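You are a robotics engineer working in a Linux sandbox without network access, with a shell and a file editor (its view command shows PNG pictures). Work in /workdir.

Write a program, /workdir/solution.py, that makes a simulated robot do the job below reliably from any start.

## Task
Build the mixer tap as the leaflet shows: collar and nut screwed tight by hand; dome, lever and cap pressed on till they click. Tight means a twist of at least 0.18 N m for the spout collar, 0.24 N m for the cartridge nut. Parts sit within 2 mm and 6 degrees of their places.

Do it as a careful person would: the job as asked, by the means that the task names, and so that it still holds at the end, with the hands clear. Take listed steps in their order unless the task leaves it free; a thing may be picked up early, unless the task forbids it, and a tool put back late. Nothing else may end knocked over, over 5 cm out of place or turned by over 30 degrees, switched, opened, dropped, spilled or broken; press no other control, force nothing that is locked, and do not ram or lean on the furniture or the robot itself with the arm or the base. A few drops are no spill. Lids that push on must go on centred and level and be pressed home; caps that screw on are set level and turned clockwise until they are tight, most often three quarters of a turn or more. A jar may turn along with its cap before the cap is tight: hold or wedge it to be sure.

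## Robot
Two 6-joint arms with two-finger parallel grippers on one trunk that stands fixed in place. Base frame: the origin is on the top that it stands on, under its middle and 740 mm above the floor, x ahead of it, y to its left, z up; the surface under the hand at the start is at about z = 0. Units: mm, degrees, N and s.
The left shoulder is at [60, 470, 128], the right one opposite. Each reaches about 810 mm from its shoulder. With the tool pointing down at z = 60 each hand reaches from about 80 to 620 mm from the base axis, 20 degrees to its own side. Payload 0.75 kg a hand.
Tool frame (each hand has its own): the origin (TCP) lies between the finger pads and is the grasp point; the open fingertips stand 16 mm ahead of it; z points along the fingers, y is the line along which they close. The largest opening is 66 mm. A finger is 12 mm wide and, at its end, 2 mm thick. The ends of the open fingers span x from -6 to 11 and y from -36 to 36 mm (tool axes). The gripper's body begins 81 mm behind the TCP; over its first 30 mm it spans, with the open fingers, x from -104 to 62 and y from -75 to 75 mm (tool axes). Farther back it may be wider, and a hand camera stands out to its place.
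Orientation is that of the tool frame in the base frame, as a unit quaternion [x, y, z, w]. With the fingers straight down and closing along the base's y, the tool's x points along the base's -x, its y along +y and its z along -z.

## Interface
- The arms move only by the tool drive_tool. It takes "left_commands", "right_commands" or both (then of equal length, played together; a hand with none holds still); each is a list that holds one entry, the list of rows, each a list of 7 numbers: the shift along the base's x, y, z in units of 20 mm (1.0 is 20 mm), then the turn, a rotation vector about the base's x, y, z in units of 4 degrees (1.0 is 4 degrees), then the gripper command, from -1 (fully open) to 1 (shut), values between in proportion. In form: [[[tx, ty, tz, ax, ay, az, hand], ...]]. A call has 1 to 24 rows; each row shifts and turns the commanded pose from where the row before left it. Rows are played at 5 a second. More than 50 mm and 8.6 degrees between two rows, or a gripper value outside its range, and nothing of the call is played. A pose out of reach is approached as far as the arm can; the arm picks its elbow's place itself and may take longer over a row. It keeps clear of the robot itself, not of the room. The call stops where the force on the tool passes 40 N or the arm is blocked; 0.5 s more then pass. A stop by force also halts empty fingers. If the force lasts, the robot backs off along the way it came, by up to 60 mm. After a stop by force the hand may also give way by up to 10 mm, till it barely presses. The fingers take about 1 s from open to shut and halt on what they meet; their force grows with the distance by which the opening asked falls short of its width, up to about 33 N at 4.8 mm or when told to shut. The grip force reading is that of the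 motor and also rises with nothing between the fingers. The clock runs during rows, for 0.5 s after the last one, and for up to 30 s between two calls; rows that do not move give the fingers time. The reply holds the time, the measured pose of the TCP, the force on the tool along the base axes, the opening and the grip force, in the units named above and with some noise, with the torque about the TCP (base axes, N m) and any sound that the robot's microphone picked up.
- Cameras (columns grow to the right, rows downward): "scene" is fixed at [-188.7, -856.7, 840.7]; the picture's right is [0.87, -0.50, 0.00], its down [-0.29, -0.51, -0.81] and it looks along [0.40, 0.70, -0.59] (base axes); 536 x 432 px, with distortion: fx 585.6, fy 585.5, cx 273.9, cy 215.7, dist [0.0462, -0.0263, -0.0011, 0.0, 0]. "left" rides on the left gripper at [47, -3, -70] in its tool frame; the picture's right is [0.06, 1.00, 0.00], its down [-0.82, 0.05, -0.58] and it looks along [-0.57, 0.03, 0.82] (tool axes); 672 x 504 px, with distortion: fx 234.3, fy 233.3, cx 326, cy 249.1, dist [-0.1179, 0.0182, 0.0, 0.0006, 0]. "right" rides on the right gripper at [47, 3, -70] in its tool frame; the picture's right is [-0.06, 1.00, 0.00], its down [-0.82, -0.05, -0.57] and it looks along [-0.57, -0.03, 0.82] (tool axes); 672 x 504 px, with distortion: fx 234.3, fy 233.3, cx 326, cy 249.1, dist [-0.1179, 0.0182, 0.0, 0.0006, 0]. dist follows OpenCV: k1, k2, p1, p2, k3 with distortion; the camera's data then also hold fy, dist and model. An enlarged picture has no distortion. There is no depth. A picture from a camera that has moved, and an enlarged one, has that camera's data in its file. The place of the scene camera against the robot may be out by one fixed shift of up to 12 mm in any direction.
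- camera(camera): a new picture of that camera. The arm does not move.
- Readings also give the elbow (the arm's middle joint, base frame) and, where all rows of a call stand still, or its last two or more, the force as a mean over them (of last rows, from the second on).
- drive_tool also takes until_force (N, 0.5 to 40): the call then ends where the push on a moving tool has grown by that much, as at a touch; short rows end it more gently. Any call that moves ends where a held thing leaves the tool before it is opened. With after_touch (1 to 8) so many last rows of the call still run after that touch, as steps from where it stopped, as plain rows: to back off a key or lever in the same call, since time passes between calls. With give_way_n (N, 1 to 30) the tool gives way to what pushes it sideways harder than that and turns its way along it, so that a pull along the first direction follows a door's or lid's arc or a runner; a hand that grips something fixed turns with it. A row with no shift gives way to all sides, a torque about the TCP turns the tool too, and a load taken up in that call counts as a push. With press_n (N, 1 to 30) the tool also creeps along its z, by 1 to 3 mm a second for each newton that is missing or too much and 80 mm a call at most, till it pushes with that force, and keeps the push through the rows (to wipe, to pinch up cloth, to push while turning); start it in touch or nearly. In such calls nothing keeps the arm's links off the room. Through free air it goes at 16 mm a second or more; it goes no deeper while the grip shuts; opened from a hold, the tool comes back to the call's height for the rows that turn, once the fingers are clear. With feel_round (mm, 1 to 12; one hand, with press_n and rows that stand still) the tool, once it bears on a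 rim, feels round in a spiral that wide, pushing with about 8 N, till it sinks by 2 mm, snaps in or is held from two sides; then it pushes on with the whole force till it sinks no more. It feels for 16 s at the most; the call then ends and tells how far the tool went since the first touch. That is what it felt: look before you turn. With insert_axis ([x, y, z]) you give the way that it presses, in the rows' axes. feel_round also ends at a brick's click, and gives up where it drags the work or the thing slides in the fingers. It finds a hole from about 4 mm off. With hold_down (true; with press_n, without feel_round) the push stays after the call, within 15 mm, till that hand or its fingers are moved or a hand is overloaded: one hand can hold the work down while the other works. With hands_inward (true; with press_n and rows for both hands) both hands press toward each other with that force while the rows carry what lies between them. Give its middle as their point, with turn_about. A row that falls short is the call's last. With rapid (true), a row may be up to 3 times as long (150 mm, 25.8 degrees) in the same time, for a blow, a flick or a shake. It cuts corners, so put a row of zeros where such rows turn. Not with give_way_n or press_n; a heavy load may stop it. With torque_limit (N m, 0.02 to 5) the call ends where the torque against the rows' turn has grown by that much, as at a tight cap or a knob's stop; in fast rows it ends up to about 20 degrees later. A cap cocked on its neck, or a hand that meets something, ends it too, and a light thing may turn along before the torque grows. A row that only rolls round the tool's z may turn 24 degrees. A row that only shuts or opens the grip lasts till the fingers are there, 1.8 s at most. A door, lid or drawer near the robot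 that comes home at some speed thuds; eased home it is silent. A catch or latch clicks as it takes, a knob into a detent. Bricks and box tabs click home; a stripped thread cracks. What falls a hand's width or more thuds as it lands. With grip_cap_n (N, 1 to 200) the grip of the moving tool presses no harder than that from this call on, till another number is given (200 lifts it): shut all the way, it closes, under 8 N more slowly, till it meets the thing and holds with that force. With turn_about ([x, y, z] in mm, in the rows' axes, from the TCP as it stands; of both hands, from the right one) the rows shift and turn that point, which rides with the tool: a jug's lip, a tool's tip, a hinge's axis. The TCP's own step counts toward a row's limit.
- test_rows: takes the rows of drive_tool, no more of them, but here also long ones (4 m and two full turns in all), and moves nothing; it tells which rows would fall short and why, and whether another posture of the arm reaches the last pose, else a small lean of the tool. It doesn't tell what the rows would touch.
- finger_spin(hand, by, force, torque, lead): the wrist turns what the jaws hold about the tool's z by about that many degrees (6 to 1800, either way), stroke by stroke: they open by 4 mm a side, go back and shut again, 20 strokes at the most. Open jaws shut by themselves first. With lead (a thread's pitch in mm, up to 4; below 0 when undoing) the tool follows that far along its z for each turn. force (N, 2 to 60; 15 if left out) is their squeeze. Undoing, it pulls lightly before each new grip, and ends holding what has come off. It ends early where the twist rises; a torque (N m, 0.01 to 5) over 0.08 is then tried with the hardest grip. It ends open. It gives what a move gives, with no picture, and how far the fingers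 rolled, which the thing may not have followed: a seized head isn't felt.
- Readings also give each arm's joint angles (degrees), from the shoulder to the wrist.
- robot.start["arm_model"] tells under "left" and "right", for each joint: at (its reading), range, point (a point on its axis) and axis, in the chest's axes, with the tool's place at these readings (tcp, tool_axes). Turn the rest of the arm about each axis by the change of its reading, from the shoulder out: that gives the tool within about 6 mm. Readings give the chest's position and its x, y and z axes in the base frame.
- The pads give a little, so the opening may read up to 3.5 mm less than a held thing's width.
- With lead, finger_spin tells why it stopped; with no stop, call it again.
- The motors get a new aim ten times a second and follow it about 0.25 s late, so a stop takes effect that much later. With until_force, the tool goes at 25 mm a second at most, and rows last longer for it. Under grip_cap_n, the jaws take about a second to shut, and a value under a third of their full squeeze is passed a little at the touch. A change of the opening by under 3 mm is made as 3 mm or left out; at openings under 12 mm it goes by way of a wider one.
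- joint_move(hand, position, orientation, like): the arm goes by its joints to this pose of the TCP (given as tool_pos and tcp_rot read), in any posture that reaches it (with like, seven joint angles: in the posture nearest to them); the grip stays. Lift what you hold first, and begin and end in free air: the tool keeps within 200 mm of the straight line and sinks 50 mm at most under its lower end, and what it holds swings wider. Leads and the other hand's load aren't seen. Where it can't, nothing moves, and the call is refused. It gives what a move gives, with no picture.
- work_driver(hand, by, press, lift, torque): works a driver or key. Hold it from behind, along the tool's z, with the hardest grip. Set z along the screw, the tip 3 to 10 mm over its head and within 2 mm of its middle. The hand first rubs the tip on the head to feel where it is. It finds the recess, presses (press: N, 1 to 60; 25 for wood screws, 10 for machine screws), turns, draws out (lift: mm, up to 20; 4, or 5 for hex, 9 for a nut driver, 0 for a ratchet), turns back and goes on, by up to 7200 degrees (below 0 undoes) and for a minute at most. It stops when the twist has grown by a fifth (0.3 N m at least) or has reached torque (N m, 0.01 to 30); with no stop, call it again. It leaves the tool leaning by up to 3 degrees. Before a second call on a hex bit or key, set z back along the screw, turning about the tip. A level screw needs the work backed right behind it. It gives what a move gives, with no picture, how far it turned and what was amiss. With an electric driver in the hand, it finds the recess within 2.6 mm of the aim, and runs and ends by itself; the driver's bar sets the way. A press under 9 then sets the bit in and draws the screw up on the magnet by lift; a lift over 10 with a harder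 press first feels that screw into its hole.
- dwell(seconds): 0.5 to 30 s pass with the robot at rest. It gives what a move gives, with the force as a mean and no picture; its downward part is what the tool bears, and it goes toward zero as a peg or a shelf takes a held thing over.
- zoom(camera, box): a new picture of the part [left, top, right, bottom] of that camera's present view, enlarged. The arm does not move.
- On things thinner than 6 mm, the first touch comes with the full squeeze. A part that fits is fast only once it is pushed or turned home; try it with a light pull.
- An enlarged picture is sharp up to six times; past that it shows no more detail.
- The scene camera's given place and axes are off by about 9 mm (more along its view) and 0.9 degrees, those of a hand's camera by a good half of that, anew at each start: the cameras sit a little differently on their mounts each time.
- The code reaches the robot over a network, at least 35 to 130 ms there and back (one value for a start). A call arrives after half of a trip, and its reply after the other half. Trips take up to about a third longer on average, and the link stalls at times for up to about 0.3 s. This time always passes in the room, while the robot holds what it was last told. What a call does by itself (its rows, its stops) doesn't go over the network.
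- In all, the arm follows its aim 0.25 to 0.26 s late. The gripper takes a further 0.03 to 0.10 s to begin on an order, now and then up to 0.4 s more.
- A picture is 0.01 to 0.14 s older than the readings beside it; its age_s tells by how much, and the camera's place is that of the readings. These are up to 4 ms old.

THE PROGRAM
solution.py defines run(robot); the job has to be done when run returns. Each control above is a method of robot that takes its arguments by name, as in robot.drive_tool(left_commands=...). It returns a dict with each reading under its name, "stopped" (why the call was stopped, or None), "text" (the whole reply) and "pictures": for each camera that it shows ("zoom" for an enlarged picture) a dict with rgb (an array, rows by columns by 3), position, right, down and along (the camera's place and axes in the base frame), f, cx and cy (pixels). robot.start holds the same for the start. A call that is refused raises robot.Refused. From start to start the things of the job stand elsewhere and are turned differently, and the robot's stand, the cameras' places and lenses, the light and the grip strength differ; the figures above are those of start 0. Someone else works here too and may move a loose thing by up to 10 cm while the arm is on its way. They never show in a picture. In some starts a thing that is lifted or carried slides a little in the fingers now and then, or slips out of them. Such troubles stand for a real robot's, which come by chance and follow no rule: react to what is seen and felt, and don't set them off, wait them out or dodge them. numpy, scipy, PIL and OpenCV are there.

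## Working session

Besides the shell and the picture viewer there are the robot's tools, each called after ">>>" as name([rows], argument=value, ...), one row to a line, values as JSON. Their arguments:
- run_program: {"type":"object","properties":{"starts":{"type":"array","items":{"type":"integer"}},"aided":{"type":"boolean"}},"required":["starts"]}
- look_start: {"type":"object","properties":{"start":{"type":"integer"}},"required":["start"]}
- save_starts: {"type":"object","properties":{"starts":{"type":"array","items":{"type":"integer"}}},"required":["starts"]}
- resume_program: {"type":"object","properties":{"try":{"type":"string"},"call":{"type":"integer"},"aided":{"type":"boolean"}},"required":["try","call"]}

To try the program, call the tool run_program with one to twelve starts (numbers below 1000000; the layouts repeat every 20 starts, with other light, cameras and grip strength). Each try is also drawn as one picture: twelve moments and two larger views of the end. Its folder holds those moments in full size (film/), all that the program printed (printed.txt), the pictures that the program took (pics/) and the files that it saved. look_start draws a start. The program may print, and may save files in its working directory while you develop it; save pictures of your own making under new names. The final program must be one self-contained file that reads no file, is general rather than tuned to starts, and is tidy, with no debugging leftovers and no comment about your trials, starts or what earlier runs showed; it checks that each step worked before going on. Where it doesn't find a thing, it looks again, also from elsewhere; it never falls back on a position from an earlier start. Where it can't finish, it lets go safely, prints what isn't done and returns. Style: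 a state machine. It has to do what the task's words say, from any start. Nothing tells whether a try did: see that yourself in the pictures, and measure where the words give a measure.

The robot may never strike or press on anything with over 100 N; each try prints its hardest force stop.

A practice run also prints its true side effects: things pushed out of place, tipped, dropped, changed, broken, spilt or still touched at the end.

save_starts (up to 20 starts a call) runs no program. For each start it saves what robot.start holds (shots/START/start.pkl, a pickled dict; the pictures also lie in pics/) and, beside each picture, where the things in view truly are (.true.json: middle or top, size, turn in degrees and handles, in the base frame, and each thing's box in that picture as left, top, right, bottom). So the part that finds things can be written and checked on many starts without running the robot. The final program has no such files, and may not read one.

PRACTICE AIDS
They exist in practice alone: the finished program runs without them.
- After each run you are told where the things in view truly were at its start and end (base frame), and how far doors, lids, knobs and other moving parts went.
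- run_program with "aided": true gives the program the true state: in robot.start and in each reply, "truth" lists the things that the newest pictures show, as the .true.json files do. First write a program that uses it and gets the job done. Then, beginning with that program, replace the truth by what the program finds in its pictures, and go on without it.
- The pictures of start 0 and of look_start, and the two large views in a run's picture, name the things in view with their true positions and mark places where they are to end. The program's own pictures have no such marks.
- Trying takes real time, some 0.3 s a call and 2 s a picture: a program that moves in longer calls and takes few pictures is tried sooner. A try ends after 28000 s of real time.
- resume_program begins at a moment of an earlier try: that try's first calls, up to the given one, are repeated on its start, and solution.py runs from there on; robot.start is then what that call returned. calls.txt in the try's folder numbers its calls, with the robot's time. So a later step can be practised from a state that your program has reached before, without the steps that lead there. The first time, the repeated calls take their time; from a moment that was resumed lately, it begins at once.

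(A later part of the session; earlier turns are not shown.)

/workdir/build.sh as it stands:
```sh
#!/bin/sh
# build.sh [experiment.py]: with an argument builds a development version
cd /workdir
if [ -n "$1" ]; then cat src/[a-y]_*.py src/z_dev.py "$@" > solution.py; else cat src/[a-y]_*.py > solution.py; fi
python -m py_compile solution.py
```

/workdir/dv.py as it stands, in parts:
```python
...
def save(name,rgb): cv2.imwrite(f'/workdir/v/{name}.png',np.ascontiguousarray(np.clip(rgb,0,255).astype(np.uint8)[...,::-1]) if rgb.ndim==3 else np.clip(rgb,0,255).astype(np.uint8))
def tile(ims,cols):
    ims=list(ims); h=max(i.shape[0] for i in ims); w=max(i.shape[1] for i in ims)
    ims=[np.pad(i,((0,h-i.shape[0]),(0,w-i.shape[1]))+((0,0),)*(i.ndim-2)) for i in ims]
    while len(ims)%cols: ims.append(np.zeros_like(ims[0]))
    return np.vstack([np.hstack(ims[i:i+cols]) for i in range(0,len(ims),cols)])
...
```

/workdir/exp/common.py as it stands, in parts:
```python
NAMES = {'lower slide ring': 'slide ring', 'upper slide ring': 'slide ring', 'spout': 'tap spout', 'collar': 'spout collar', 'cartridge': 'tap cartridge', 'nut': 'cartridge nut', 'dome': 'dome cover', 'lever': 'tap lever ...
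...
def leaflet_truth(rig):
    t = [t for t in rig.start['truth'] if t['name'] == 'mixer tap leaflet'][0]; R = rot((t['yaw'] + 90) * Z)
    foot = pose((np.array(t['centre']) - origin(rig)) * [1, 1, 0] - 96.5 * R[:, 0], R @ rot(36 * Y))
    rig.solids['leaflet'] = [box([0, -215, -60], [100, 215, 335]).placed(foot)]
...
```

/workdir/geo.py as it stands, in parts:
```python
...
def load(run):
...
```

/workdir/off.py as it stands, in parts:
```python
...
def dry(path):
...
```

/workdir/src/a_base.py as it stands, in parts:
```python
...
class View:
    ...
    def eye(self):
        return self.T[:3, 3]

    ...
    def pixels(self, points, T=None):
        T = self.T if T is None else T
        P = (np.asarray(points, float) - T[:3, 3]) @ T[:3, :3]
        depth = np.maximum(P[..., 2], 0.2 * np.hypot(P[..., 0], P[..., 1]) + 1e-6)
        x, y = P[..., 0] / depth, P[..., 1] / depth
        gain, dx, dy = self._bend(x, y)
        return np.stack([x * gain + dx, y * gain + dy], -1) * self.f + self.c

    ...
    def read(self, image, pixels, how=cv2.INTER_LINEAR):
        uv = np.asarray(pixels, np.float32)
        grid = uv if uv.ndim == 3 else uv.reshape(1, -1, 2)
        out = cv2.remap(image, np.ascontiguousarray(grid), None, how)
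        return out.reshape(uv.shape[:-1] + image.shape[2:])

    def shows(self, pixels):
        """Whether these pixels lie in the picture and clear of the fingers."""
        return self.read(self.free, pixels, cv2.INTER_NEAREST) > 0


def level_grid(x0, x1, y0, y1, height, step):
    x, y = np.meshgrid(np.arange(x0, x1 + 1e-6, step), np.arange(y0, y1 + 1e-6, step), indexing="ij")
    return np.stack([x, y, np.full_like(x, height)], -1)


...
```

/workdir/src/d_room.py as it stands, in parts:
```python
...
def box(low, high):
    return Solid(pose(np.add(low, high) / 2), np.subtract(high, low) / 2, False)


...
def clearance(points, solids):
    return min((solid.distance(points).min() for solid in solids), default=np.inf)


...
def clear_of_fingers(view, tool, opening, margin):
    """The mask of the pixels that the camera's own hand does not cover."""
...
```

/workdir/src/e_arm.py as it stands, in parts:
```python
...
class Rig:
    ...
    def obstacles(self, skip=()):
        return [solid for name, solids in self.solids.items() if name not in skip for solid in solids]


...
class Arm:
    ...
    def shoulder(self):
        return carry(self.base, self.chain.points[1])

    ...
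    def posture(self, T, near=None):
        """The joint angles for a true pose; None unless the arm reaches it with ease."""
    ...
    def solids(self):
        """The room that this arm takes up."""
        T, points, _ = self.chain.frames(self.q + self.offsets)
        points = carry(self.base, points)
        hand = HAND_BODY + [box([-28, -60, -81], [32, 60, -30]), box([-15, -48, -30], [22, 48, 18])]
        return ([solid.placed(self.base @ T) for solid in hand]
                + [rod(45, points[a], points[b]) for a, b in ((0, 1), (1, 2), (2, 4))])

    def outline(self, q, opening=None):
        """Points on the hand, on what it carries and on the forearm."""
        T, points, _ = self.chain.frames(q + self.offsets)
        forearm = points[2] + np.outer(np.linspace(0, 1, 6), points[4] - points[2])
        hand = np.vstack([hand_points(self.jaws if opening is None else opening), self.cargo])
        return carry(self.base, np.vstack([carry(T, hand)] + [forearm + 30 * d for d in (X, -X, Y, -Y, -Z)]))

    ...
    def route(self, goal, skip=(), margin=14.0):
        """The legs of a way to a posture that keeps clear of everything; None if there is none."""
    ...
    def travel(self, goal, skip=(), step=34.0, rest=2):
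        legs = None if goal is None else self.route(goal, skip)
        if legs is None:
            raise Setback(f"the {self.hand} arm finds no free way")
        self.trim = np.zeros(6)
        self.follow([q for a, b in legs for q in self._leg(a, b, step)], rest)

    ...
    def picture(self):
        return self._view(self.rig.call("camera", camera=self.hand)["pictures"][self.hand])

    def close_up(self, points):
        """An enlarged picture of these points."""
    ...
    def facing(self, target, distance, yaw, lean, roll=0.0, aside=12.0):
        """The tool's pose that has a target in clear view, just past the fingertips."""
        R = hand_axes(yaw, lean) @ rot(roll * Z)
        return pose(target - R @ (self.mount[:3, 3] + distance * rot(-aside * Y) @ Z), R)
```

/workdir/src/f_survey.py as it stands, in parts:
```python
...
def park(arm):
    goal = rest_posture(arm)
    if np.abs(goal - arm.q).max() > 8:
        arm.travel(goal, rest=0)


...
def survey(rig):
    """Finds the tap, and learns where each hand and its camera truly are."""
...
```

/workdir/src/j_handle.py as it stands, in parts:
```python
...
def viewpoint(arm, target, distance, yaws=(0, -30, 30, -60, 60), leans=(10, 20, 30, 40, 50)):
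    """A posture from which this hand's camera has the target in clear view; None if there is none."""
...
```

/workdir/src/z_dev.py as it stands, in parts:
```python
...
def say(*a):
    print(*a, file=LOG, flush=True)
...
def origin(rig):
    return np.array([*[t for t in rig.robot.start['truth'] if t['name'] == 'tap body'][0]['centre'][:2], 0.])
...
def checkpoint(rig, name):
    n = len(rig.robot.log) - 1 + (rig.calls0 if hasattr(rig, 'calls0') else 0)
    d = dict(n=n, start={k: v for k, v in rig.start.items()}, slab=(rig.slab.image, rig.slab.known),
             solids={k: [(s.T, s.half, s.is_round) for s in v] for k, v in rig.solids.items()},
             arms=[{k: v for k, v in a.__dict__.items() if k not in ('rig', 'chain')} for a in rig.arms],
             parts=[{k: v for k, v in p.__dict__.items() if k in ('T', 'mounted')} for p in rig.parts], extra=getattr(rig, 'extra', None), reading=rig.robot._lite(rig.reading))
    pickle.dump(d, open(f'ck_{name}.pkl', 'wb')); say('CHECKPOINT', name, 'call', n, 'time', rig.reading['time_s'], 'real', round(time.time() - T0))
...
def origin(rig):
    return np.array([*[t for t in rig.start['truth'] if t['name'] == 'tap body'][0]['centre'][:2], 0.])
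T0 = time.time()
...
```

```bash
cd /workdir && cat dv.py off.py dry.py t18.py; ls exp; cat exp/e11.py; ls runs
```

```text
"""dev: loads src modules into this namespace, and runs' pictures"""
import glob, pickle, json, time, sys, os
for _f in sorted(glob.glob('/workdir/src/[a-y]_*.py')):
    exec(compile(open(_f).read(),_f,'exec'),globals())
np.set_printoptions(precision=2,suppress=True,linewidth=170)
def camT(p): return pose(p['position'],squared_up(np.c_[p['right'],p['down'],p['along']]))
def loadrun(run,origin=None):
    run=glob.glob(f'/workdir/runs/{run}*')[0] if not os.path.isdir(f'/workdir/runs/{run}') else f'/workdir/runs/{run}'
    log=pickle.load(open(f'{run}/log.pkl','rb')); out=[]; last=None
    files={k:sorted(glob.glob(f'{run}/pics/*_{k}.png')) for k in ('left','right','scene','zoom')}
    if origin is None:
        t=[t for t in log[0][2].get('truth',[]) if t['name']=='tap body']
        origin=np.array([*t[0]['centre'][:2],0.]) if t else np.array([370,-15,0.])
    for i,(n,kw,r) in enumerate(log):
        if 'left_tool_pos' in r: last=r
        for k,p in r['pictures'].items():
            f=files[k].pop(0); p=dict(p); p['rgb']=cv2.imread(f)[:,:,::-1].copy()
            v=View(p,shifted(camT(p),-origin)); v.T0=v.T.copy(); v.reading=last; v.cam=kw.get('camera',k); v.kind=k; v.i=i; v.file=f; v.truth=r.get('truth'); out.append(v)
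    return log,out,origin
def save(name,rgb): cv2.imwrite(f'/workdir/v/{name}.png',np.ascontiguousarray(np.clip(rgb,0,255).astype(np.uint8)[...,::-1]) if rgb.ndim==3 else np.clip(rgb,0,255).astype(np.uint8))
def tile(ims,cols):
    ims=list(ims); h=max(i.shape[0] for i in ims); w=max(i.shape[1] for i in ims)
    ims=[np.pad(i,((0,h-i.shape[0]),(0,w-i.shape[1]))+((0,0),)*(i.ndim-2)) for i in ims]
    while len(ims)%cols: ims.append(np.zeros_like(ims[0]))
    return np.vstack([np.hstack(ims[i:i+cols]) for i in range(0,len(ims),cols)])
def loadviews(run):
    d=glob.glob(f'/workdir/runs/{run}*')[0]
    log=pickle.load(open(d+'/log.pkl','rb')); S=pickle.load(open(d+'/state.pkl','rb'))
    files=sorted(f for f in glob.glob(d+'/pics/*.png'))
    pics=[(i,k,p) for i,(n,kw,r) in enumerate(log) for k,p in r['pictures'].items()]
    out={}
    for kind in ('left','right','scene','zoom'):
        fs=[f for f in files if f.endswith(f'_{kind}.png')]; ps=[x for x in pics if x[1]==kind]
        for f,(i,k,p) in zip(fs[::-1],ps[::-1]):
            s=S['views'].get(i)
            if not s: continue
            p=dict(p); p['rgb']=cv2.imread(f)[:,:,::-1].copy(); v=View(p,s['T']); v.tool=s['tool']; v.q=s['q']; v.hand=s['hand']; v.i=i; v.opening=s['opening']
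            v.free=clear_of_fingers(v,s['tool'],s['opening'],1.0); v.n=int(os.path.basename(f)[:3]); out[v.n]=v
    return log,dict(sorted(out.items())),S
def overlay(v,shape,T,screens=(),scale=1.0,im=None,col=(0,255,0)):
    im=(cv2.resize(v.rgb,None,fx=scale,fy=scale,interpolation=cv2.INTER_CUBIC) if im is None else im).copy()
    P,N=visible_edges(shape,T,v,screens)
    if len(P):
        for p in (v.pixels(P)+.5)*scale-.5: cv2.circle(im,(int(p[0]*16),int(p[1]*16)),14,col,-1,cv2.LINE_AA,4)
    return im
def heat(views,T,rs,zs):
    H=np.zeros((len(zs),len(rs)))
    for v in views:
        g=cv2.GaussianBlur(v.tones,(0,0),0.8); gx=cv2.Sobel(g,-1,1,0)/8; gy=cv2.Sobel(g,-1,0,1)/8
        a=np.radians(np.arange(0,360,4.))
        for i,z in enumerate(zs):
            f=lambda a:v.pixels(carry(T,np.stack([rs[:,None]*np.cos(a),rs[:,None]*np.sin(a),np.full((len(rs),len(a)),z)],-1)))
            u=f(a).astype(np.float32); t=unit(f(a+1e-3)-f(a))
            G=np.linalg.norm(cv2.remap(gx,u[...,0],u[...,1],1)*t[...,1:]-cv2.remap(gy,u[...,0],u[...,1],1)*t[...,:1],axis=-1)
            H[i]+=(G/(G+0.04)).mean(1)
    return H/len(views)
def peaks(H,rs,zs,n=10):
    from scipy.ndimage import maximum_filter
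    P=np.argwhere(H==maximum_filter(H,5)); P=sorted(P,key=lambda p:-H[tuple(p)])[:n]
    return sorted([(round(float(rs[j]),1),round(float(zs[i]),1),round(float(H[i,j]),2)) for i,j in P],key=lambda p:-p[1])
def tilt(T): return between(T[:3,2],Z)
"""dev: offline rig from a checkpoint"""
import os
os.chdir('/tmp')
exec(open('/workdir/dv.py').read())
exec(open('/workdir/src/z_dev.py').read())
exec(open('/workdir/exp/common.py').read())
os.chdir('/workdir')
class Fake:
    class Refused(Exception): pass
    def __init__(s): s.start={}
def offrig(path):
    return restore(Fake(), path)
class Dry:
    """kinematic stand-in: joints go where Arm.command meant them to"""
    class Refused(Exception): pass
    def __init__(s): s.start={}; s.log=[0]; s.time=0
    def _lite(s,r): return r
    def attach(s,rig): s.rig=rig; rig.robot=s; s.r=dict(rig.reading)
    def set(s,arm,q):
        T=arm.chain.tool(q); h=arm.hand; s.r=dict(s.r); j=np.zeros(7); j[JOINTS]=q
        s.r[h+'_joint angles']=list(j); s.r[h+'_tool_pos']=list(T[:3,3]); s.r['stopped']=None; s.r['text']=''
    def drive_tool(s,**kw):
        for arm in s.rig.arms:
            rows=kw.get(arm.hand+'_commands')
            if rows:
                assert len(rows[0])<=24
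                s.time+=len(rows[0])/5+.5
                q=arm.q; c=arm.chain.joints(arm.aim,q)
                for _ in range(4): q=q+c-arm.command(q)
                s.set(arm,q); s.r[arm.hand+'_opening']=arm.jaws
        s.r['time_s']=s.time; s.log.append(0); return s.r
def dry(path):
    rig=offrig(path); Dry().attach(rig)
    class F:
        def __init__(s,shape,views,guess,*a,**k): s.T=guess; s.score=.6; s.count=100
    def pic(arm,*a):
        v=View(arm.rig.start['pictures'][arm.hand],arm.tool@arm.mount); v.arm=arm; v.q=arm.q; return v
    globals()['Fit']=F; Arm.picture=pic; Arm.close_up=pic; globals()['checkpoint']=lambda *a:None
    globals()['say']=print
    return rig
truth=lambda *a:[]
follow_tap=lambda *a:True
_set=Dry.set
def _set2(s,arm,q):
    _set(s,arm,q)
Dry.width=40
_dt=Dry.drive_tool
def _dt2(s,**kw):
    r=_dt(s,**kw)
    for arm in s.rig.arms:
        p=min((p for p in s.rig.parts if p.T is not None),key=lambda p:size(carry(p.T,p.grip*Z)-carry(arm.tool,PAD)))
        if arm.jaws==0: r[arm.hand+'_opening']=Dry.width
    return r
Dry.drive_tool=_dt2
exec(open('/workdir/off.py').read())
exec(open(sys.argv[1]).read())
rig=dry(RESUME); main(rig); print('sim time',rig.robot.time)
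exec(open('/workdir/dv.py').read())
log,V,S=loadviews('010')
g=level_grid(-260,330,-480,480,12,2.0)
ims=[]
for n,v in V.items():
    px=v.pixels(g); im=v.read(v.rgb,px)*v.shows(px)[...,None]
    ims.append(im[::-1,::-1])
save('m',tile(ims,3))
for n,v in V.items(): print(n,v.hand,v.eye,log[v.i][2].get('time_s'))
common.py
e1.py
e10.py
e11.py
e2.py
e3.py
e4.py
e5.py
e6.py
e7.py
e8.py
e9.py
RESUME='/workdir/runs/020_start0/ck_cart_down.pkl'
def main(rig):
    arm = rig.arms[1]; part = rig.parts[4]
    arm.glide(part.at(116) @ inverse(arm.held), 3); let_go(arm, part); part.T = part.at(113.5); rig.solids[part.name] = part.solids(); park(arm.other)
    part = rig.parts[7]; arm = take(rig, part, arms=[arm]); goal = hover(arm, part); checkpoint(rig, 'lever_over')
    enter(arm, part, goal, 200.5)
    for z in (188, 183): arm.glide(goal(z), 3); tell(arm, f'down {z}', part)
    in_hand(arm, part); tr(rig, 'tap lever'); checkpoint(rig, 'lever_on')
    press(arm, part, (5, 10, 15, 20, 0)); in_hand(arm, part); tr(rig, 'tap lever', 'tap body')
    part.T = arm.tool @ arm.held; part.mounted = True; arm.set_jaws(54, rest=1); arm.cargo = np.zeros((0, 3)); rig.solids[part.name] = part.solids()
    thumb(arm, part, 209.5, 12, (10, 20, 25, 30, 0)); arm.jaws = OPEN; arm.glide(raised(arm.tool, 10)); follow_tap(rig, arm.picture()); tr(rig, 'tap lever', 'tap body'); checkpoint(rig, 'lever_done')
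    part = rig.parts[8]; arm = take(rig, part, arms=[arm]); goal = hover(arm, part); checkpoint(rig, 'cap_over')
    enter(arm, part, goal, 214.5, 4); in_hand(arm, part); tr(rig, 'lever cap')
    press(arm, part, (4, 8, 12, 0)); in_hand(arm, part); tr(rig, 'lever cap', 'tap lever'); checkpoint(rig, 'cap_on')
    arm.set_jaws(35, rest=1); arm.cargo = np.zeros((0, 3))
    thumb(arm, part, 219, 4, (10, 20, 25, 0)); arm.jaws = OPEN; arm.glide(raised(arm.tool, 10)); follow_tap(rig, arm.picture()); tr(rig, 'tap lever', 'lever cap', 'tap body')
002_start0
003_start0
004_start0
005_start0
005_start1
005_start3
006_start0
006_start3
007_start0
008_start1
008_start5
009_start0
010_start0
011_start0
012_start0
013_start0
014_start0
015_start0
016_start0
017_start0
018_start0
019_start0
020_start0
021_start0
022_start0
023_start0
024_start0
025_start0
025_start21
025_start42
026_start0
```

View /workdir/start0/pics/000_scene.png

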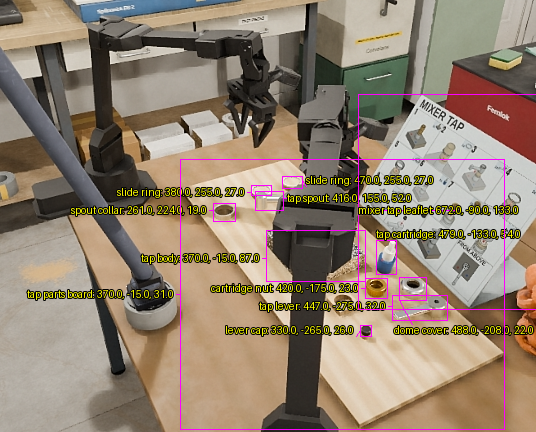

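```bash
cd /workdir && ls shots/0 shots/0/pics runs/026_start0 && python - <<'E'
import json,glob
for s in range(20):
    th={}
    for f in glob.glob(f'shots/{s}/pics/*.true.json'):
        for t in json.load(open(f))['things']:
            th[(t['name'],tuple(t['centre']))]=t
    o=[t for t in th.values() if t['name']=='tap body'][0]['centre']
    out=[]
    for n in ['spout collar','tap cartridge','cartridge nut','dome cover','tap lever','lever cap','tap spout','mixer tap leaflet']:
        for t in th.values():
            if t['name']==n:
                c=t['centre']; out.append(f"{n.split()[-1][:4]}({c[0]-o[0]:.0f},{c[1]-o[1]:.0f},{c[2]:.0f}|y{t['yaw']:.0f} t{t['tilt']:.0f})")
    print(s,o[:2],' '.join(out))
print(set(t['name'] for t in th.values()))
E
```

```text
runs/026_start0:
calls.txt
ck_cap_on.pkl
ck_cap_over.pkl
ck_lever_done.pkl
ck_lever_on.pkl
ck_lever_over.pkl
film
film.png
log.pkl
log.txt
notes.pkl
pics
printed.txt
solution.py
state.pkl

shots/0:
pics
start.pkl

shots/0/pics:
000_left.json
000_left.png
000_left.true.json
000_right.json
000_right.png
000_right.true.json
000_scene.json
000_scene.png
000_scene.true.json
0 [370.0, -15.0] coll(-109,239,19|y115 t0) cart(109,-118,54|y5 t10) nut(50,-160,23|y-90 t0) cove(118,-193,22|y-101 t0) leve(77,-260,32|y-90 t2) cap(-40,-250,26|y-90 t0) spou(46,170,52|y-90 t2) leaf(302,-75,133|y-93 t0)
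1 [370.0, -15.0] coll(-95,256,19|y136 t0) cart(125,14,54|y-107 t10) nut(143,-121,23|y-76 t0) cove(150,-196,22|y83 t0) leve(77,-260,32|y-90 t2) cap(-40,-250,26|y-90 t0) spou(46,170,52|y-90 t2) leaf(314,57,133|y-86 t0)
2 [370.0, -15.0] coll(-165,217,17|y-40 t26) cart(151,83,54|y40 t10) nut(50,-196,23|y131 t0) cove(158,-180,22|y-160 t0) leve(77,-260,32|y-90 t2) cap(-40,-250,26|y-90 t0) spou(46,170,52|y-90 t2) leaf(320,5,133|y-88 t0)
3 [370.0, -65.0] coll(-110,242,19|y-70 t0) cart(146,49,54|y54 t10) nut(50,-160,23|y-90 t0) cove(165,-146,21|y164 t27) leve(77,-260,32|y-90 t2) cap(-40,-250,26|y-90 t0) spou(46,170,52|y-90 t2) leaf(310,-27,133|y-91 t0)
4 [370.0, -15.0] coll(-175,224,15|y-99 t18) cart(-30,-160,56|y-90 t0) nut(50,-160,23|y-90 t0) cove(142,11,22|y78 t0) leve(77,-260,32|y-90 t2) cap(-40,-250,26|y-90 t0) spou(46,170,52|y-90 t2) leaf(288,26,133|y-89 t0)
5 [370.0, -65.0] coll(-200,136,7|y-57 t0) cart(226,-198,17|y91 t90) nut(140,-64,23|y-177 t0) cove(29,-128,22|y-83 t0) leve(77,-260,32|y-90 t2) cap(-40,-250,26|y-90 t0) spou(46,170,52|y-90 t2) leaf(324,95,133|y-96 t0)
6 [370.0, -15.0] coll(-171,233,15|y134 t20) cart(-30,-160,56|y-90 t0) nut(153,-93,23|y-40 t0) cove(62,-175,22|y135 t0) leve(77,-260,32|y-90 t2) cap(-40,-250,26|y-90 t0) spou(46,170,52|y-90 t2) leaf(300,15,133|y-89 t0)
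7 [370.0, -15.0] coll(-158,236,19|y177 t0) cart(215,-34,35|y137 t59) nut(21,-150,23|y39 t0) cove(165,-147,21|y-111 t26) leve(77,-260,32|y-90 t2) cap(-40,-250,26|y-90 t0) spou(46,170,52|y-90 t2) leaf(323,-12,133|y-89 t0)
8 [370.0, -15.0] coll(-183,216,13|y60 t15) cart(181,38,17|y5 t90) nut(13,-145,23|y69 t2) cove(154,-109,22|y-78 t0) leve(77,-260,32|y-90 t2) cap(-40,-250,26|y-90 t0) spou(46,170,52|y-90 t2) leaf(320,0,133|y-90 t0)
9 [370.0, -15.0] coll(-171,220,15|y-14 t20) cart(46,-198,54|y84 t10) nut(149,-52,23|y-35 t0) cove(115,-192,22|y47 t0) leve(77,-260,32|y-90 t2) cap(-40,-250,26|y-90 t0) spou(46,170,52|y-90 t2) leaf(312,14,133|y-93 t0)
10 [370.0, -15.0] coll(-148,215,19|y-28 t0) cart(-30,-160,56|y-90 t0) nut(157,-111,23|y-16 t0) cove(139,-2,22|y-90 t0) leve(77,-260,32|y-90 t2) cap(-40,-250,26|y-90 t0) spou(46,170,52|y-90 t2) leaf(308,49,133|y-93 t0)
11 [370.0, -15.0] coll(-85,273,19|y78 t0) cart(-30,-160,56|y-90 t0) nut(99,-131,23|y95 t0) cove(155,-29,22|y72 t0) leve(231,-262,11|y104 t22) cap(-40,-250,26|y-90 t0) spou(46,170,52|y-90 t2) leaf(317,14,133|y-88 t0)
12 [370.0, -15.0] coll(-167,163,17|y13 t23) cart(-8,-197,54|y-148 t10) nut(126,-77,23|y-19 t0) cove(173,-193,18|y159 t19) leve(77,-260,32|y-90 t2) cap(-40,-250,26|y-90 t0) spou(46,170,52|y-90 t2) leaf(320,0,133|y-90 t0)
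13 [370.0, -15.0] coll(-168,248,16|y42 t22) cart(-30,-160,56|y-90 t0) nut(50,-160,23|y-90 t0) cove(129,-125,22|y-11 t0) leve(77,-260,32|y-90 t2) cap(-40,-250,26|y-90 t0) spou(46,170,52|y-90 t2) leaf(336,98,133|y-79 t0)
14 [370.0, -15.0] coll(-196,174,7|y-50 t0) cart(129,103,54|y-98 t10) nut(15,-159,23|y-97 t0) cove(90,-141,22|y-123 t0) leve(77,-260,31|y-90 t3) cap(-40,-250,26|y-90 t0) spou(46,170,52|y-90 t2) leaf(310,77,133|y-87 t0)
15 [370.0, -15.0] coll(-145,151,19|y-166 t0) cart(139,-169,54|y-164 t10) nut(36,-187,23|y-19 t0) cove(139,-25,22|y-121 t0) leve(77,-260,32|y-90 t2) cap(-40,-250,26|y-90 t0) spou(46,170,52|y-90 t2) leaf(301,28,133|y-90 t0)
16 [370.0, -15.0] coll(-100,208,19|y12 t0) cart(153,-167,53|y-78 t9) nut(144,-92,23|y21 t0) cove(79,-185,22|y159 t0) leve(77,-260,32|y-90 t2) cap(-40,-250,26|y-90 t0) spou(46,170,52|y-90 t2) leaf(302,32,133|y-88 t0)
17 [370.0, -65.0] coll(-184,190,13|y-111 t14) cart(249,-137,18|y85 t90) nut(43,-205,23|y174 t0) cove(138,-55,22|y-14 t0) leve(77,-260,32|y-90 t2) cap(-40,-250,26|y-90 t0) spou(46,170,52|y-90 t2) leaf(313,115,133|y-85 t0)
18 [370.0, -15.0] coll(-111,204,19|y28 t0) cart(-25,-198,54|y178 t10) nut(26,-132,23|y-14 t0) cove(154,-110,22|y-147 t0) leve(77,-260,32|y-90 t2) cap(-40,-250,26|y-90 t0) spou(46,170,52|y-90 t2) leaf(321,13,133|y-91 t0)
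19 [370.0, -65.0] coll(-102,262,19|y13 t0) cart(54,-173,54|y-167 t10) nut(137,-39,23|y-46 t0) cove(128,-186,22|y-124 t0) leve(77,-260,32|y-90 t2) cap(-40,-250,26|y-90 t0) spou(46,170,52|y-90 t2) leaf(318,-3,133|y-91 t0)
{'tap parts board', 'tap spout', 'slide ring', 'lever cap', 'tap body', 'dome cover', 'mixer tap leaflet', 'spout collar', 'tap lever', 'cartridge nut', 'tap cartridge'}
```

```bash
cd /workdir && ls runs/009_start0/pics | tr '\n' ' ' && cat mont.py && python - <<'E'
import json
for t in json.load(open('/workdir/shots/0/pics/000_scene.true.json'))['things']: print(t)
E
python - <<'E'
import pickle
s=pickle.load(open('/workdir/shots/0/start.pkl','rb'))
print(s['arm_model']['left']['range'])
E
```

```text
000_left.json 000_left.png 000_right.json 000_right.png 000_scene.json 000_scene.png 006_left.json 006_left.png 008_left.json 008_left.png 012_left.json 012_left.png 015_left.json 015_left.png 019_left.json 019_left.png 021_left.json 021_left.png 025_right.json 025_right.png 029_right.json 029_right.png 034_right.json 034_right.png 037_right.json 037_right.png 039_right.json 039_right.png 042_right.json 042_right.png 101_zoom.json 101_zoom.png 103_zoom.json 103_zoom.png 107_zoom.json 107_zoom.png 109_zoom.json 109_zoom.png 112_zoom.json 112_zoom.png 115_zoom.json 115_zoom.png 118_zoom.json 118_zoom.png 120_zoom.json 120_zoom.png 124_zoom.json 124_zoom.png 126_zoom.json 126_zoom.png 128_zoom.json 128_zoom.png 132_zoom.json 132_zoom.png 134_zoom.json 134_zoom.png 137_zoom.json 137_zoom.png 139_zoom.json 139_zoom.png 141_zoom.json 141_zoom.png 209_zoom.json 209_zoom.png 211_zoom.json 211_zoom.png 214_zoom.json 214_zoom.png 217_zoom.json 217_zoom.png 219_zoom.json 219_zoom.png 221_zoom.json 221_zoom.png 223_zoom.json 223_zoom.png 227_zoom.json 227_zoom.png 229_zoom.json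 229_zoom.png 231_zoom.json 231_zoom.png 234_zoom.json 234_zoom.png import sys,cv2,numpy as np,glob
# usage: mont.py out cols width flip files...
out,cols,w,flip=sys.argv[1],int(sys.argv[2]),int(sys.argv[3]),int(sys.argv[4])
ims=[]
for f in sys.argv[5:]:
    i=cv2.imread(f)
    if flip: i=i[::-1,::-1]
    i=cv2.resize(i,(w,w*3//4),interpolation=cv2.INTER_AREA if i.shape[1]>w else cv2.INTER_CUBIC).copy()
    cv2.putText(i,f.split('/')[-1][:-4],(4,14),0,0.45,(0,0,255),1)
    ims.append(i)
while len(ims)%cols: ims.append(np.zeros_like(ims[0]))
cv2.imwrite(out,np.vstack([np.hstack(ims[i:i+cols]) for i in range(0,len(ims),cols)]))
{'name': 'slide ring', 'centre': [470.0, 255.0, 27.0], 'size': [52.0, 52.0, 5.0], 'yaw': 180.0, 'tilt': 0, 'foot_top_z': [24.0, 29.0], 'box': [282, 176, 302, 188]}
{'name': 'tap spout', 'centre': [416.0, 155.0, 52.0], 'size': [52.0, 200.0, 84.0], 'yaw': -90.0, 'tilt': 2, 'foot_top_z': [7.0, 98.0], 'box': [255, 191, 283, 210]}
{'name': 'slide ring', 'centre': [380.0, 255.0, 27.0], 'size': [52.0, 52.0, 5.0], 'yaw': 180.0, 'tilt': 0, 'foot_top_z': [24.0, 29.0], 'box': [251, 185, 271, 195]}
{'name': 'tap cartridge', 'centre': [479.0, -133.0, 54.0], 'size': [35.0, 35.0, 87.0], 'yaw': 5.0, 'tilt': 10, 'foot_top_z': [8.0, 100.0], 'box': [376, 240, 396, 274]}
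{'name': 'spout collar', 'centre': [261.0, 224.0, 19.0], 'size': [52.0, 52.0, 14.0], 'yaw': 115.0, 'tilt': 0, 'foot_top_z': [12.0, 26.0], 'box': [213, 203, 235, 221]}
{'name': 'cartridge nut', 'centre': [420.0, -175.0, 23.0], 'size': [41.0, 41.0, 22.0], 'yaw': -90.0, 'tilt': 0, 'foot_top_z': [12.0, 34.0], 'box': [365, 278, 387, 298]}
{'name': 'dome cover', 'centre': [488.0, -208.0, 22.0], 'size': [52.0, 52.0, 20.0], 'yaw': -101.0, 'tilt': 0, 'foot_top_z': [12.0, 32.0], 'box': [399, 277, 426, 300]}
{'name': 'tap lever', 'centre': [447.0, -275.0, 32.0], 'size': [38.0, 122.0, 41.0], 'yaw': -90.0, 'tilt': 2, 'foot_top_z': [8.0, 55.0], 'box': [392, 295, 447, 320]}
{'name': 'lever cap', 'centre': [330.0, -265.0, 26.0], 'size': [19.0, 19.0, 14.0], 'yaw': -90.0, 'tilt': 0, 'foot_top_z': [19.0, 34.0], 'box': [360, 325, 371, 336]}
{'name': 'tap body', 'centre': [370.0, -15.0, 87.0], 'size': [170.0, 150.0, 151.0], 'yaw': -90.0, 'tilt': 0, 'foot_top_z': [12.0, 163.0], 'box': [266, 230, 365, 281]}
{'name': 'tap parts board', 'centre': [370.0, -15.0, 31.0], 'size': [800.0, 320.0, 62.0], 'yaw': -90.0, 'tilt': 0, 'foot_top_z': [0.0, 62.0], 'box': [180, 159, 504, 429]}
{'name': 'mixer tap leaflet', 'centre': [672.0, -90.0, 133.0], 'size': [420.0, 193.0, 265.0], 'yaw': -93.0, 'tilt': 0, 'foot_top_z': [0.0, 265.0], 'box': [358, 94, 551, 309]}
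[[-175.0, 175.0], [-104.0, 70.0], [0.0, 0.0], [2.0, 178.0], [-175.0, 175.0], [-105.0, 126.0], [-175.0, 175.0]]
```

```bash
cd /workdir && python mont.py v/m.png 6 300 1 runs/009_start0/pics/*_zoom.png
```

```text
(no output)
```

View /workdir/v/m.png

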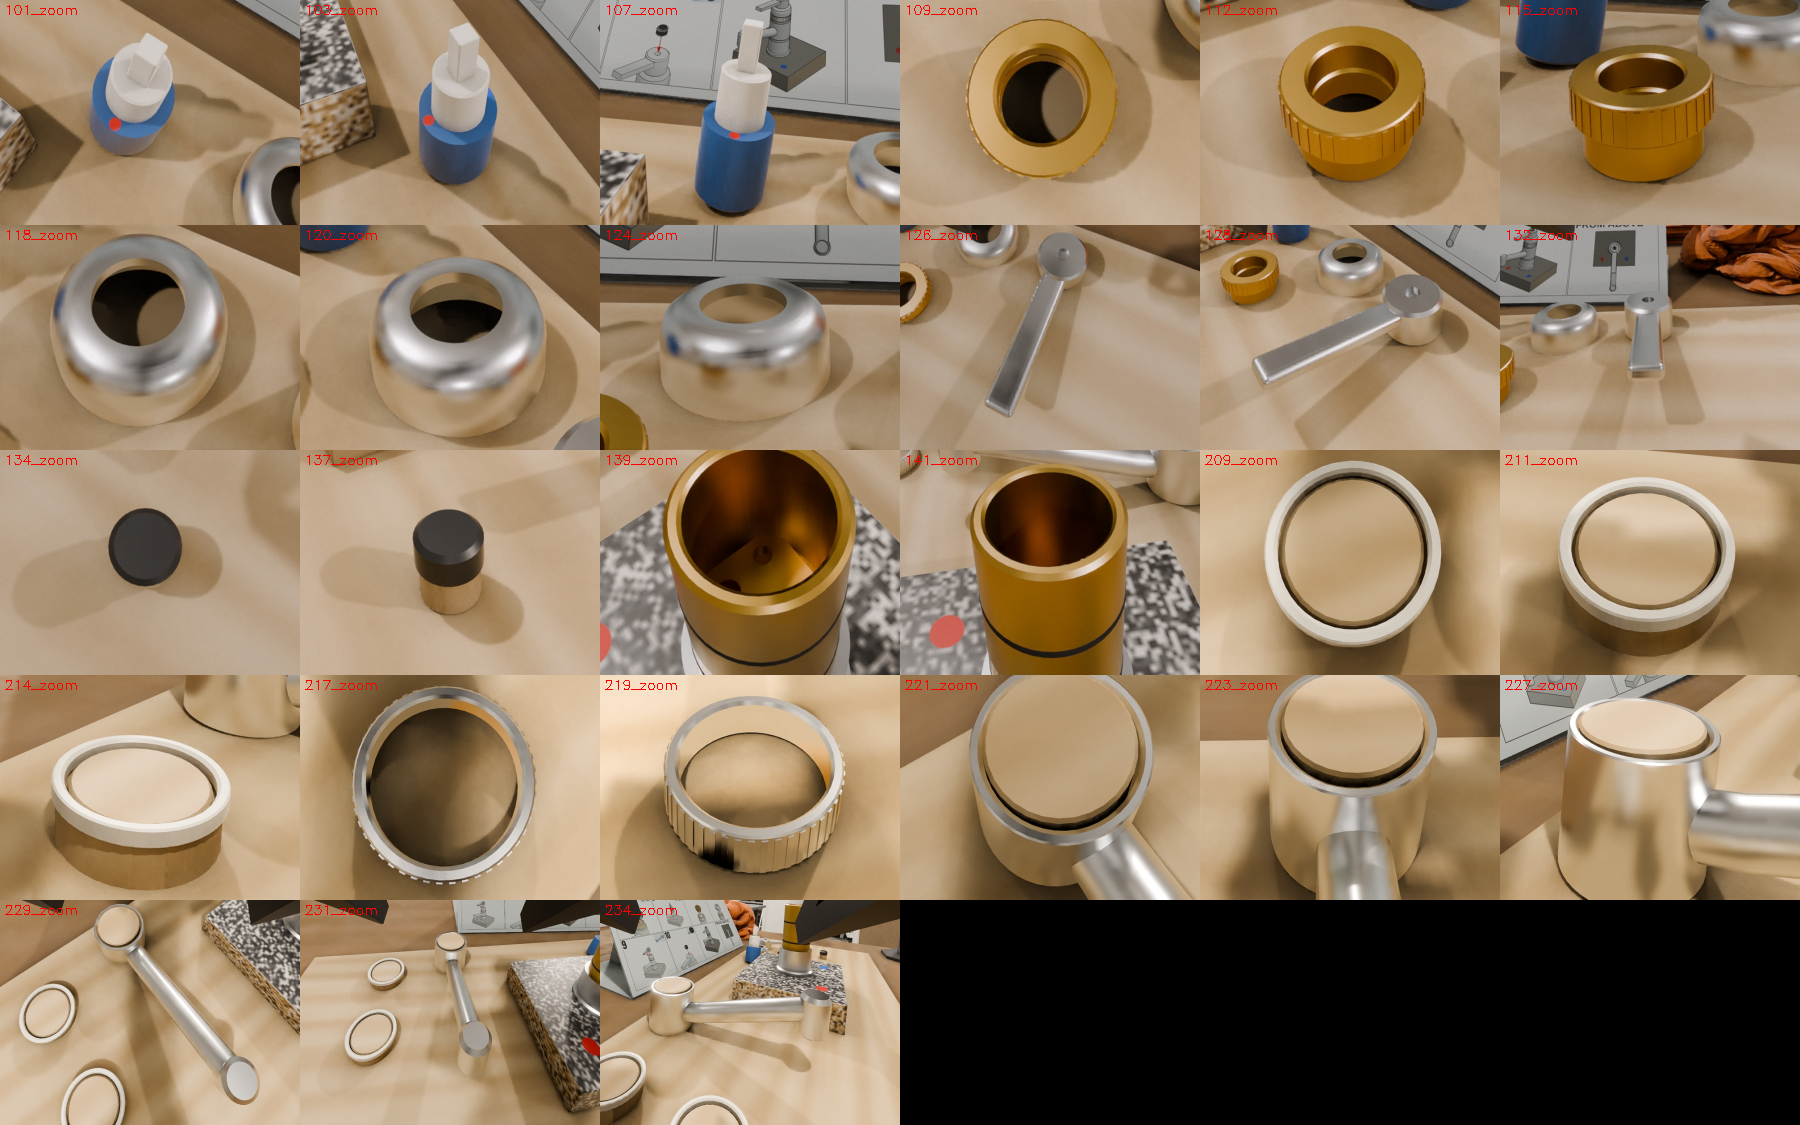

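```bash
cd /workdir && cat > t19.py <<'E'
exec(open('/workdir/off.py').read())
rig=dry('/workdir/runs/010_start0/ck_survey.pkl')
g=level_grid(-260,330,-480,480,12,4.0)
ims=[];best=[]
rig.solids["unseen"] = [box([-260, -480, 0], [190, 480, 110]), box([190, -480, 0], [600, 480, 290])]
for arm in rig.arms:
    s=np.sign(arm.shoulder[1]); park(arm.other)
    for x,y,yaw,lean,d in [(-100,230,0,8,330),(20,290,-70,5,300),(120,260,0,22,330),(160,110,-25,32,330)]:
        tg=np.array([x,s*y,12.]); T=arm.facing(tg,d,s*yaw,lean,aside=5); q=arm.posture(T)
        print(arm.hand,x,y,T[:3,3],q, None if q is None else (clearance(arm.outline(q),rig.obstacles()), arm.route(q) is not None))
        if q is None: continue
        t=rig.robot.time; arm.travel(q,rest=4); print('   t',rig.robot.time-t)
        v=arm.picture(); v.free=clear_of_fingers(v,arm.tool,66,1.0)
        px=v.pixels(g); res=np.sqrt(np.abs(np.cross(np.gradient(px,axis=0),np.gradient(px,axis=1))))/4*v.shows(px)
        best.append(res); ims.append(cv2.applyColorMap(np.uint8(np.clip(res*300,0,255)),cv2.COLORMAP_JET)[::-1,::-1,::-1])
b=np.sort(best,0)
for k in (-1,-2): ims.append(cv2.applyColorMap(np.uint8(np.clip(b[k]*300,0,255)),cv2.COLORMAP_JET)[::-1,::-1,::-1])
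save('m',tile(ims,4))
E
python t19.py 2>&1 | grep -v Deprec
```

```text
  px=v.pixels(g); res=np.sqrt(np.abs(np.cross(np.gradient(px,axis=0),np.gradient(px,axis=1))))/4*v.shows(px)
left -100 230 [-118.12  235.37  275.  ] [ 56.71 -11.59  94.08  -5.97  91.88  53.47] (np.float64(146.98459244552652), True)
   t 3.3
left 20 290 [ 25.34 291.01 246.05] [ 28.18   2.26  84.16   3.97  88.84 -44.44] (np.float64(94.91488596140886), True)
   t 4.9
left 120 260 [ 38.8  265.37 262.81] [ 38.61  -2.13  88.77 -13.28  75.23  37.27] (np.float64(129.9858580049399), True)
   t 4.5
left 160 110 [ 50.32 167.07 244.9 ] [ 45.93   3.42  88.42 -12.25  57.47  22.12] (np.float64(115.15090647345022), True)
   t 2.6999999999999993
right -100 230 [-110.54 -240.02  268.82] [ 48.92 -15.2   98.7   -2.93  93.03  52.34] (np.float64(140.79832992596693), True)
   t 3.3000000000000007
right 20 290 [  32.19 -285.79  239.47] [ 22.6    2.85  84.48   6.79  91.   -43.5 ] (np.float64(86.01672811204321), True)
   t 4.699999999999999
right 120 260 [  47.64 -270.02  258.64] [31.14 -3.32 90.79 -8.76 75.76 36.39] (np.float64(120.9642745113272), True)
   t 4.5000000000000036
right 160 110 [  60.83 -167.29  242.32] [39.45  2.03 90.53 -6.54 58.51 21.36] (np.float64(104.63438367477141), True)
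   t 2.700000000000003
```

View /workdir/v/m.png

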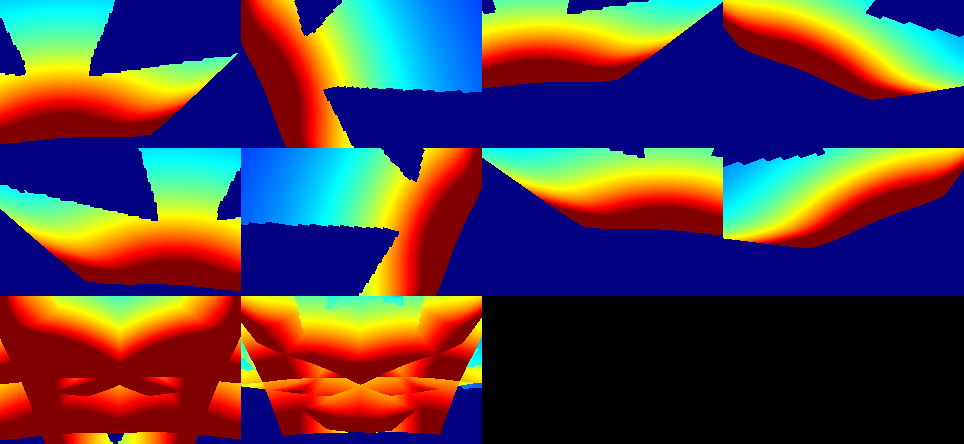

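```bash
cd /workdir && cat > exp/e12.py <<'E'
def main(rig):
    views = survey(rig); say('survey', rig.reading['time_s'], round(time.time() - T0), [len(a.sightings) for a in rig.arms])
    o = origin(rig)
    rig.solids["unseen"] = [box([-260, -480, 0], [190, 480, 110]), box([190, -480, 0], [600, 480, 290])]
    for arm in rig.arms[::-1]:
        s = np.sign(arm.shoulder[1]); park(arm.other)
        for x, y, yaw, lean, d in [(160, 110, -25, 32, 330), (120, 260, 0, 22, 330), (-100, 230, 0, 8, 330), (20, 290, -70, 5, 300)]:
            q = arm.posture(arm.facing(np.array([x, s * y, 12.]), d, s * yaw, lean, aside=5))
            if q is None or arm.route(q) is None: say('no view', arm.hand, x, y); continue
            arm.travel(q, rest=4); arm.picture()
    del rig.solids['unseen']; leaflet_truth(rig); checkpoint(rig, 'seen')
    things = {}
    for n, kw, r in rig.robot.log:
        for t in r.get('truth') or []: things[t['name'], round(t['centre'][0] / 30) if t['name'] == 'slide ring' else 0] = t
    ts = [t for t in things.values() if t['name'] in NAMES.values()]
    for i, t in enumerate(ts):
        c = np.array(t['centre']) - o; r = min(60, max(t['size']) / 2)
        rig.solids[str(i)] = [box([c[0] - r, c[1] - r, 0], [c[0] + r, c[1] + r, t['foot_top_z'][1]])]
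    for t in sorted(ts, key=lambda t: -t['centre'][1]):
        if t['name'] in ('slide ring', 'tap spout', 'lever cap') and (rig.start['truth'][0]['centre'][0] + int(rig.start['left_tool_pos'][0])) % 3: continue
        c = np.array(t['centre']) - o; arm = rig.arms[int(c[1] < 60)]; park(arm.other)
        q = viewpoint(arm, c, 170, leans=(20, 30, 10, 40, 50))
        if q is None: say('no viewpoint', t['name']); continue
        arm.travel(q, rest=4); arm.picture(); r = max(t['size']) / 2 + 14
        arm.close_up(c + r * np.vstack([np.eye(3), -np.eye(3)])); rig.robot.notes.append((len(rig.robot.log) - 1, t))
    say('end', rig.reading['time_s'])
E
./build.sh exp/common.py exp/e12.py
```

```text
(no output)
```

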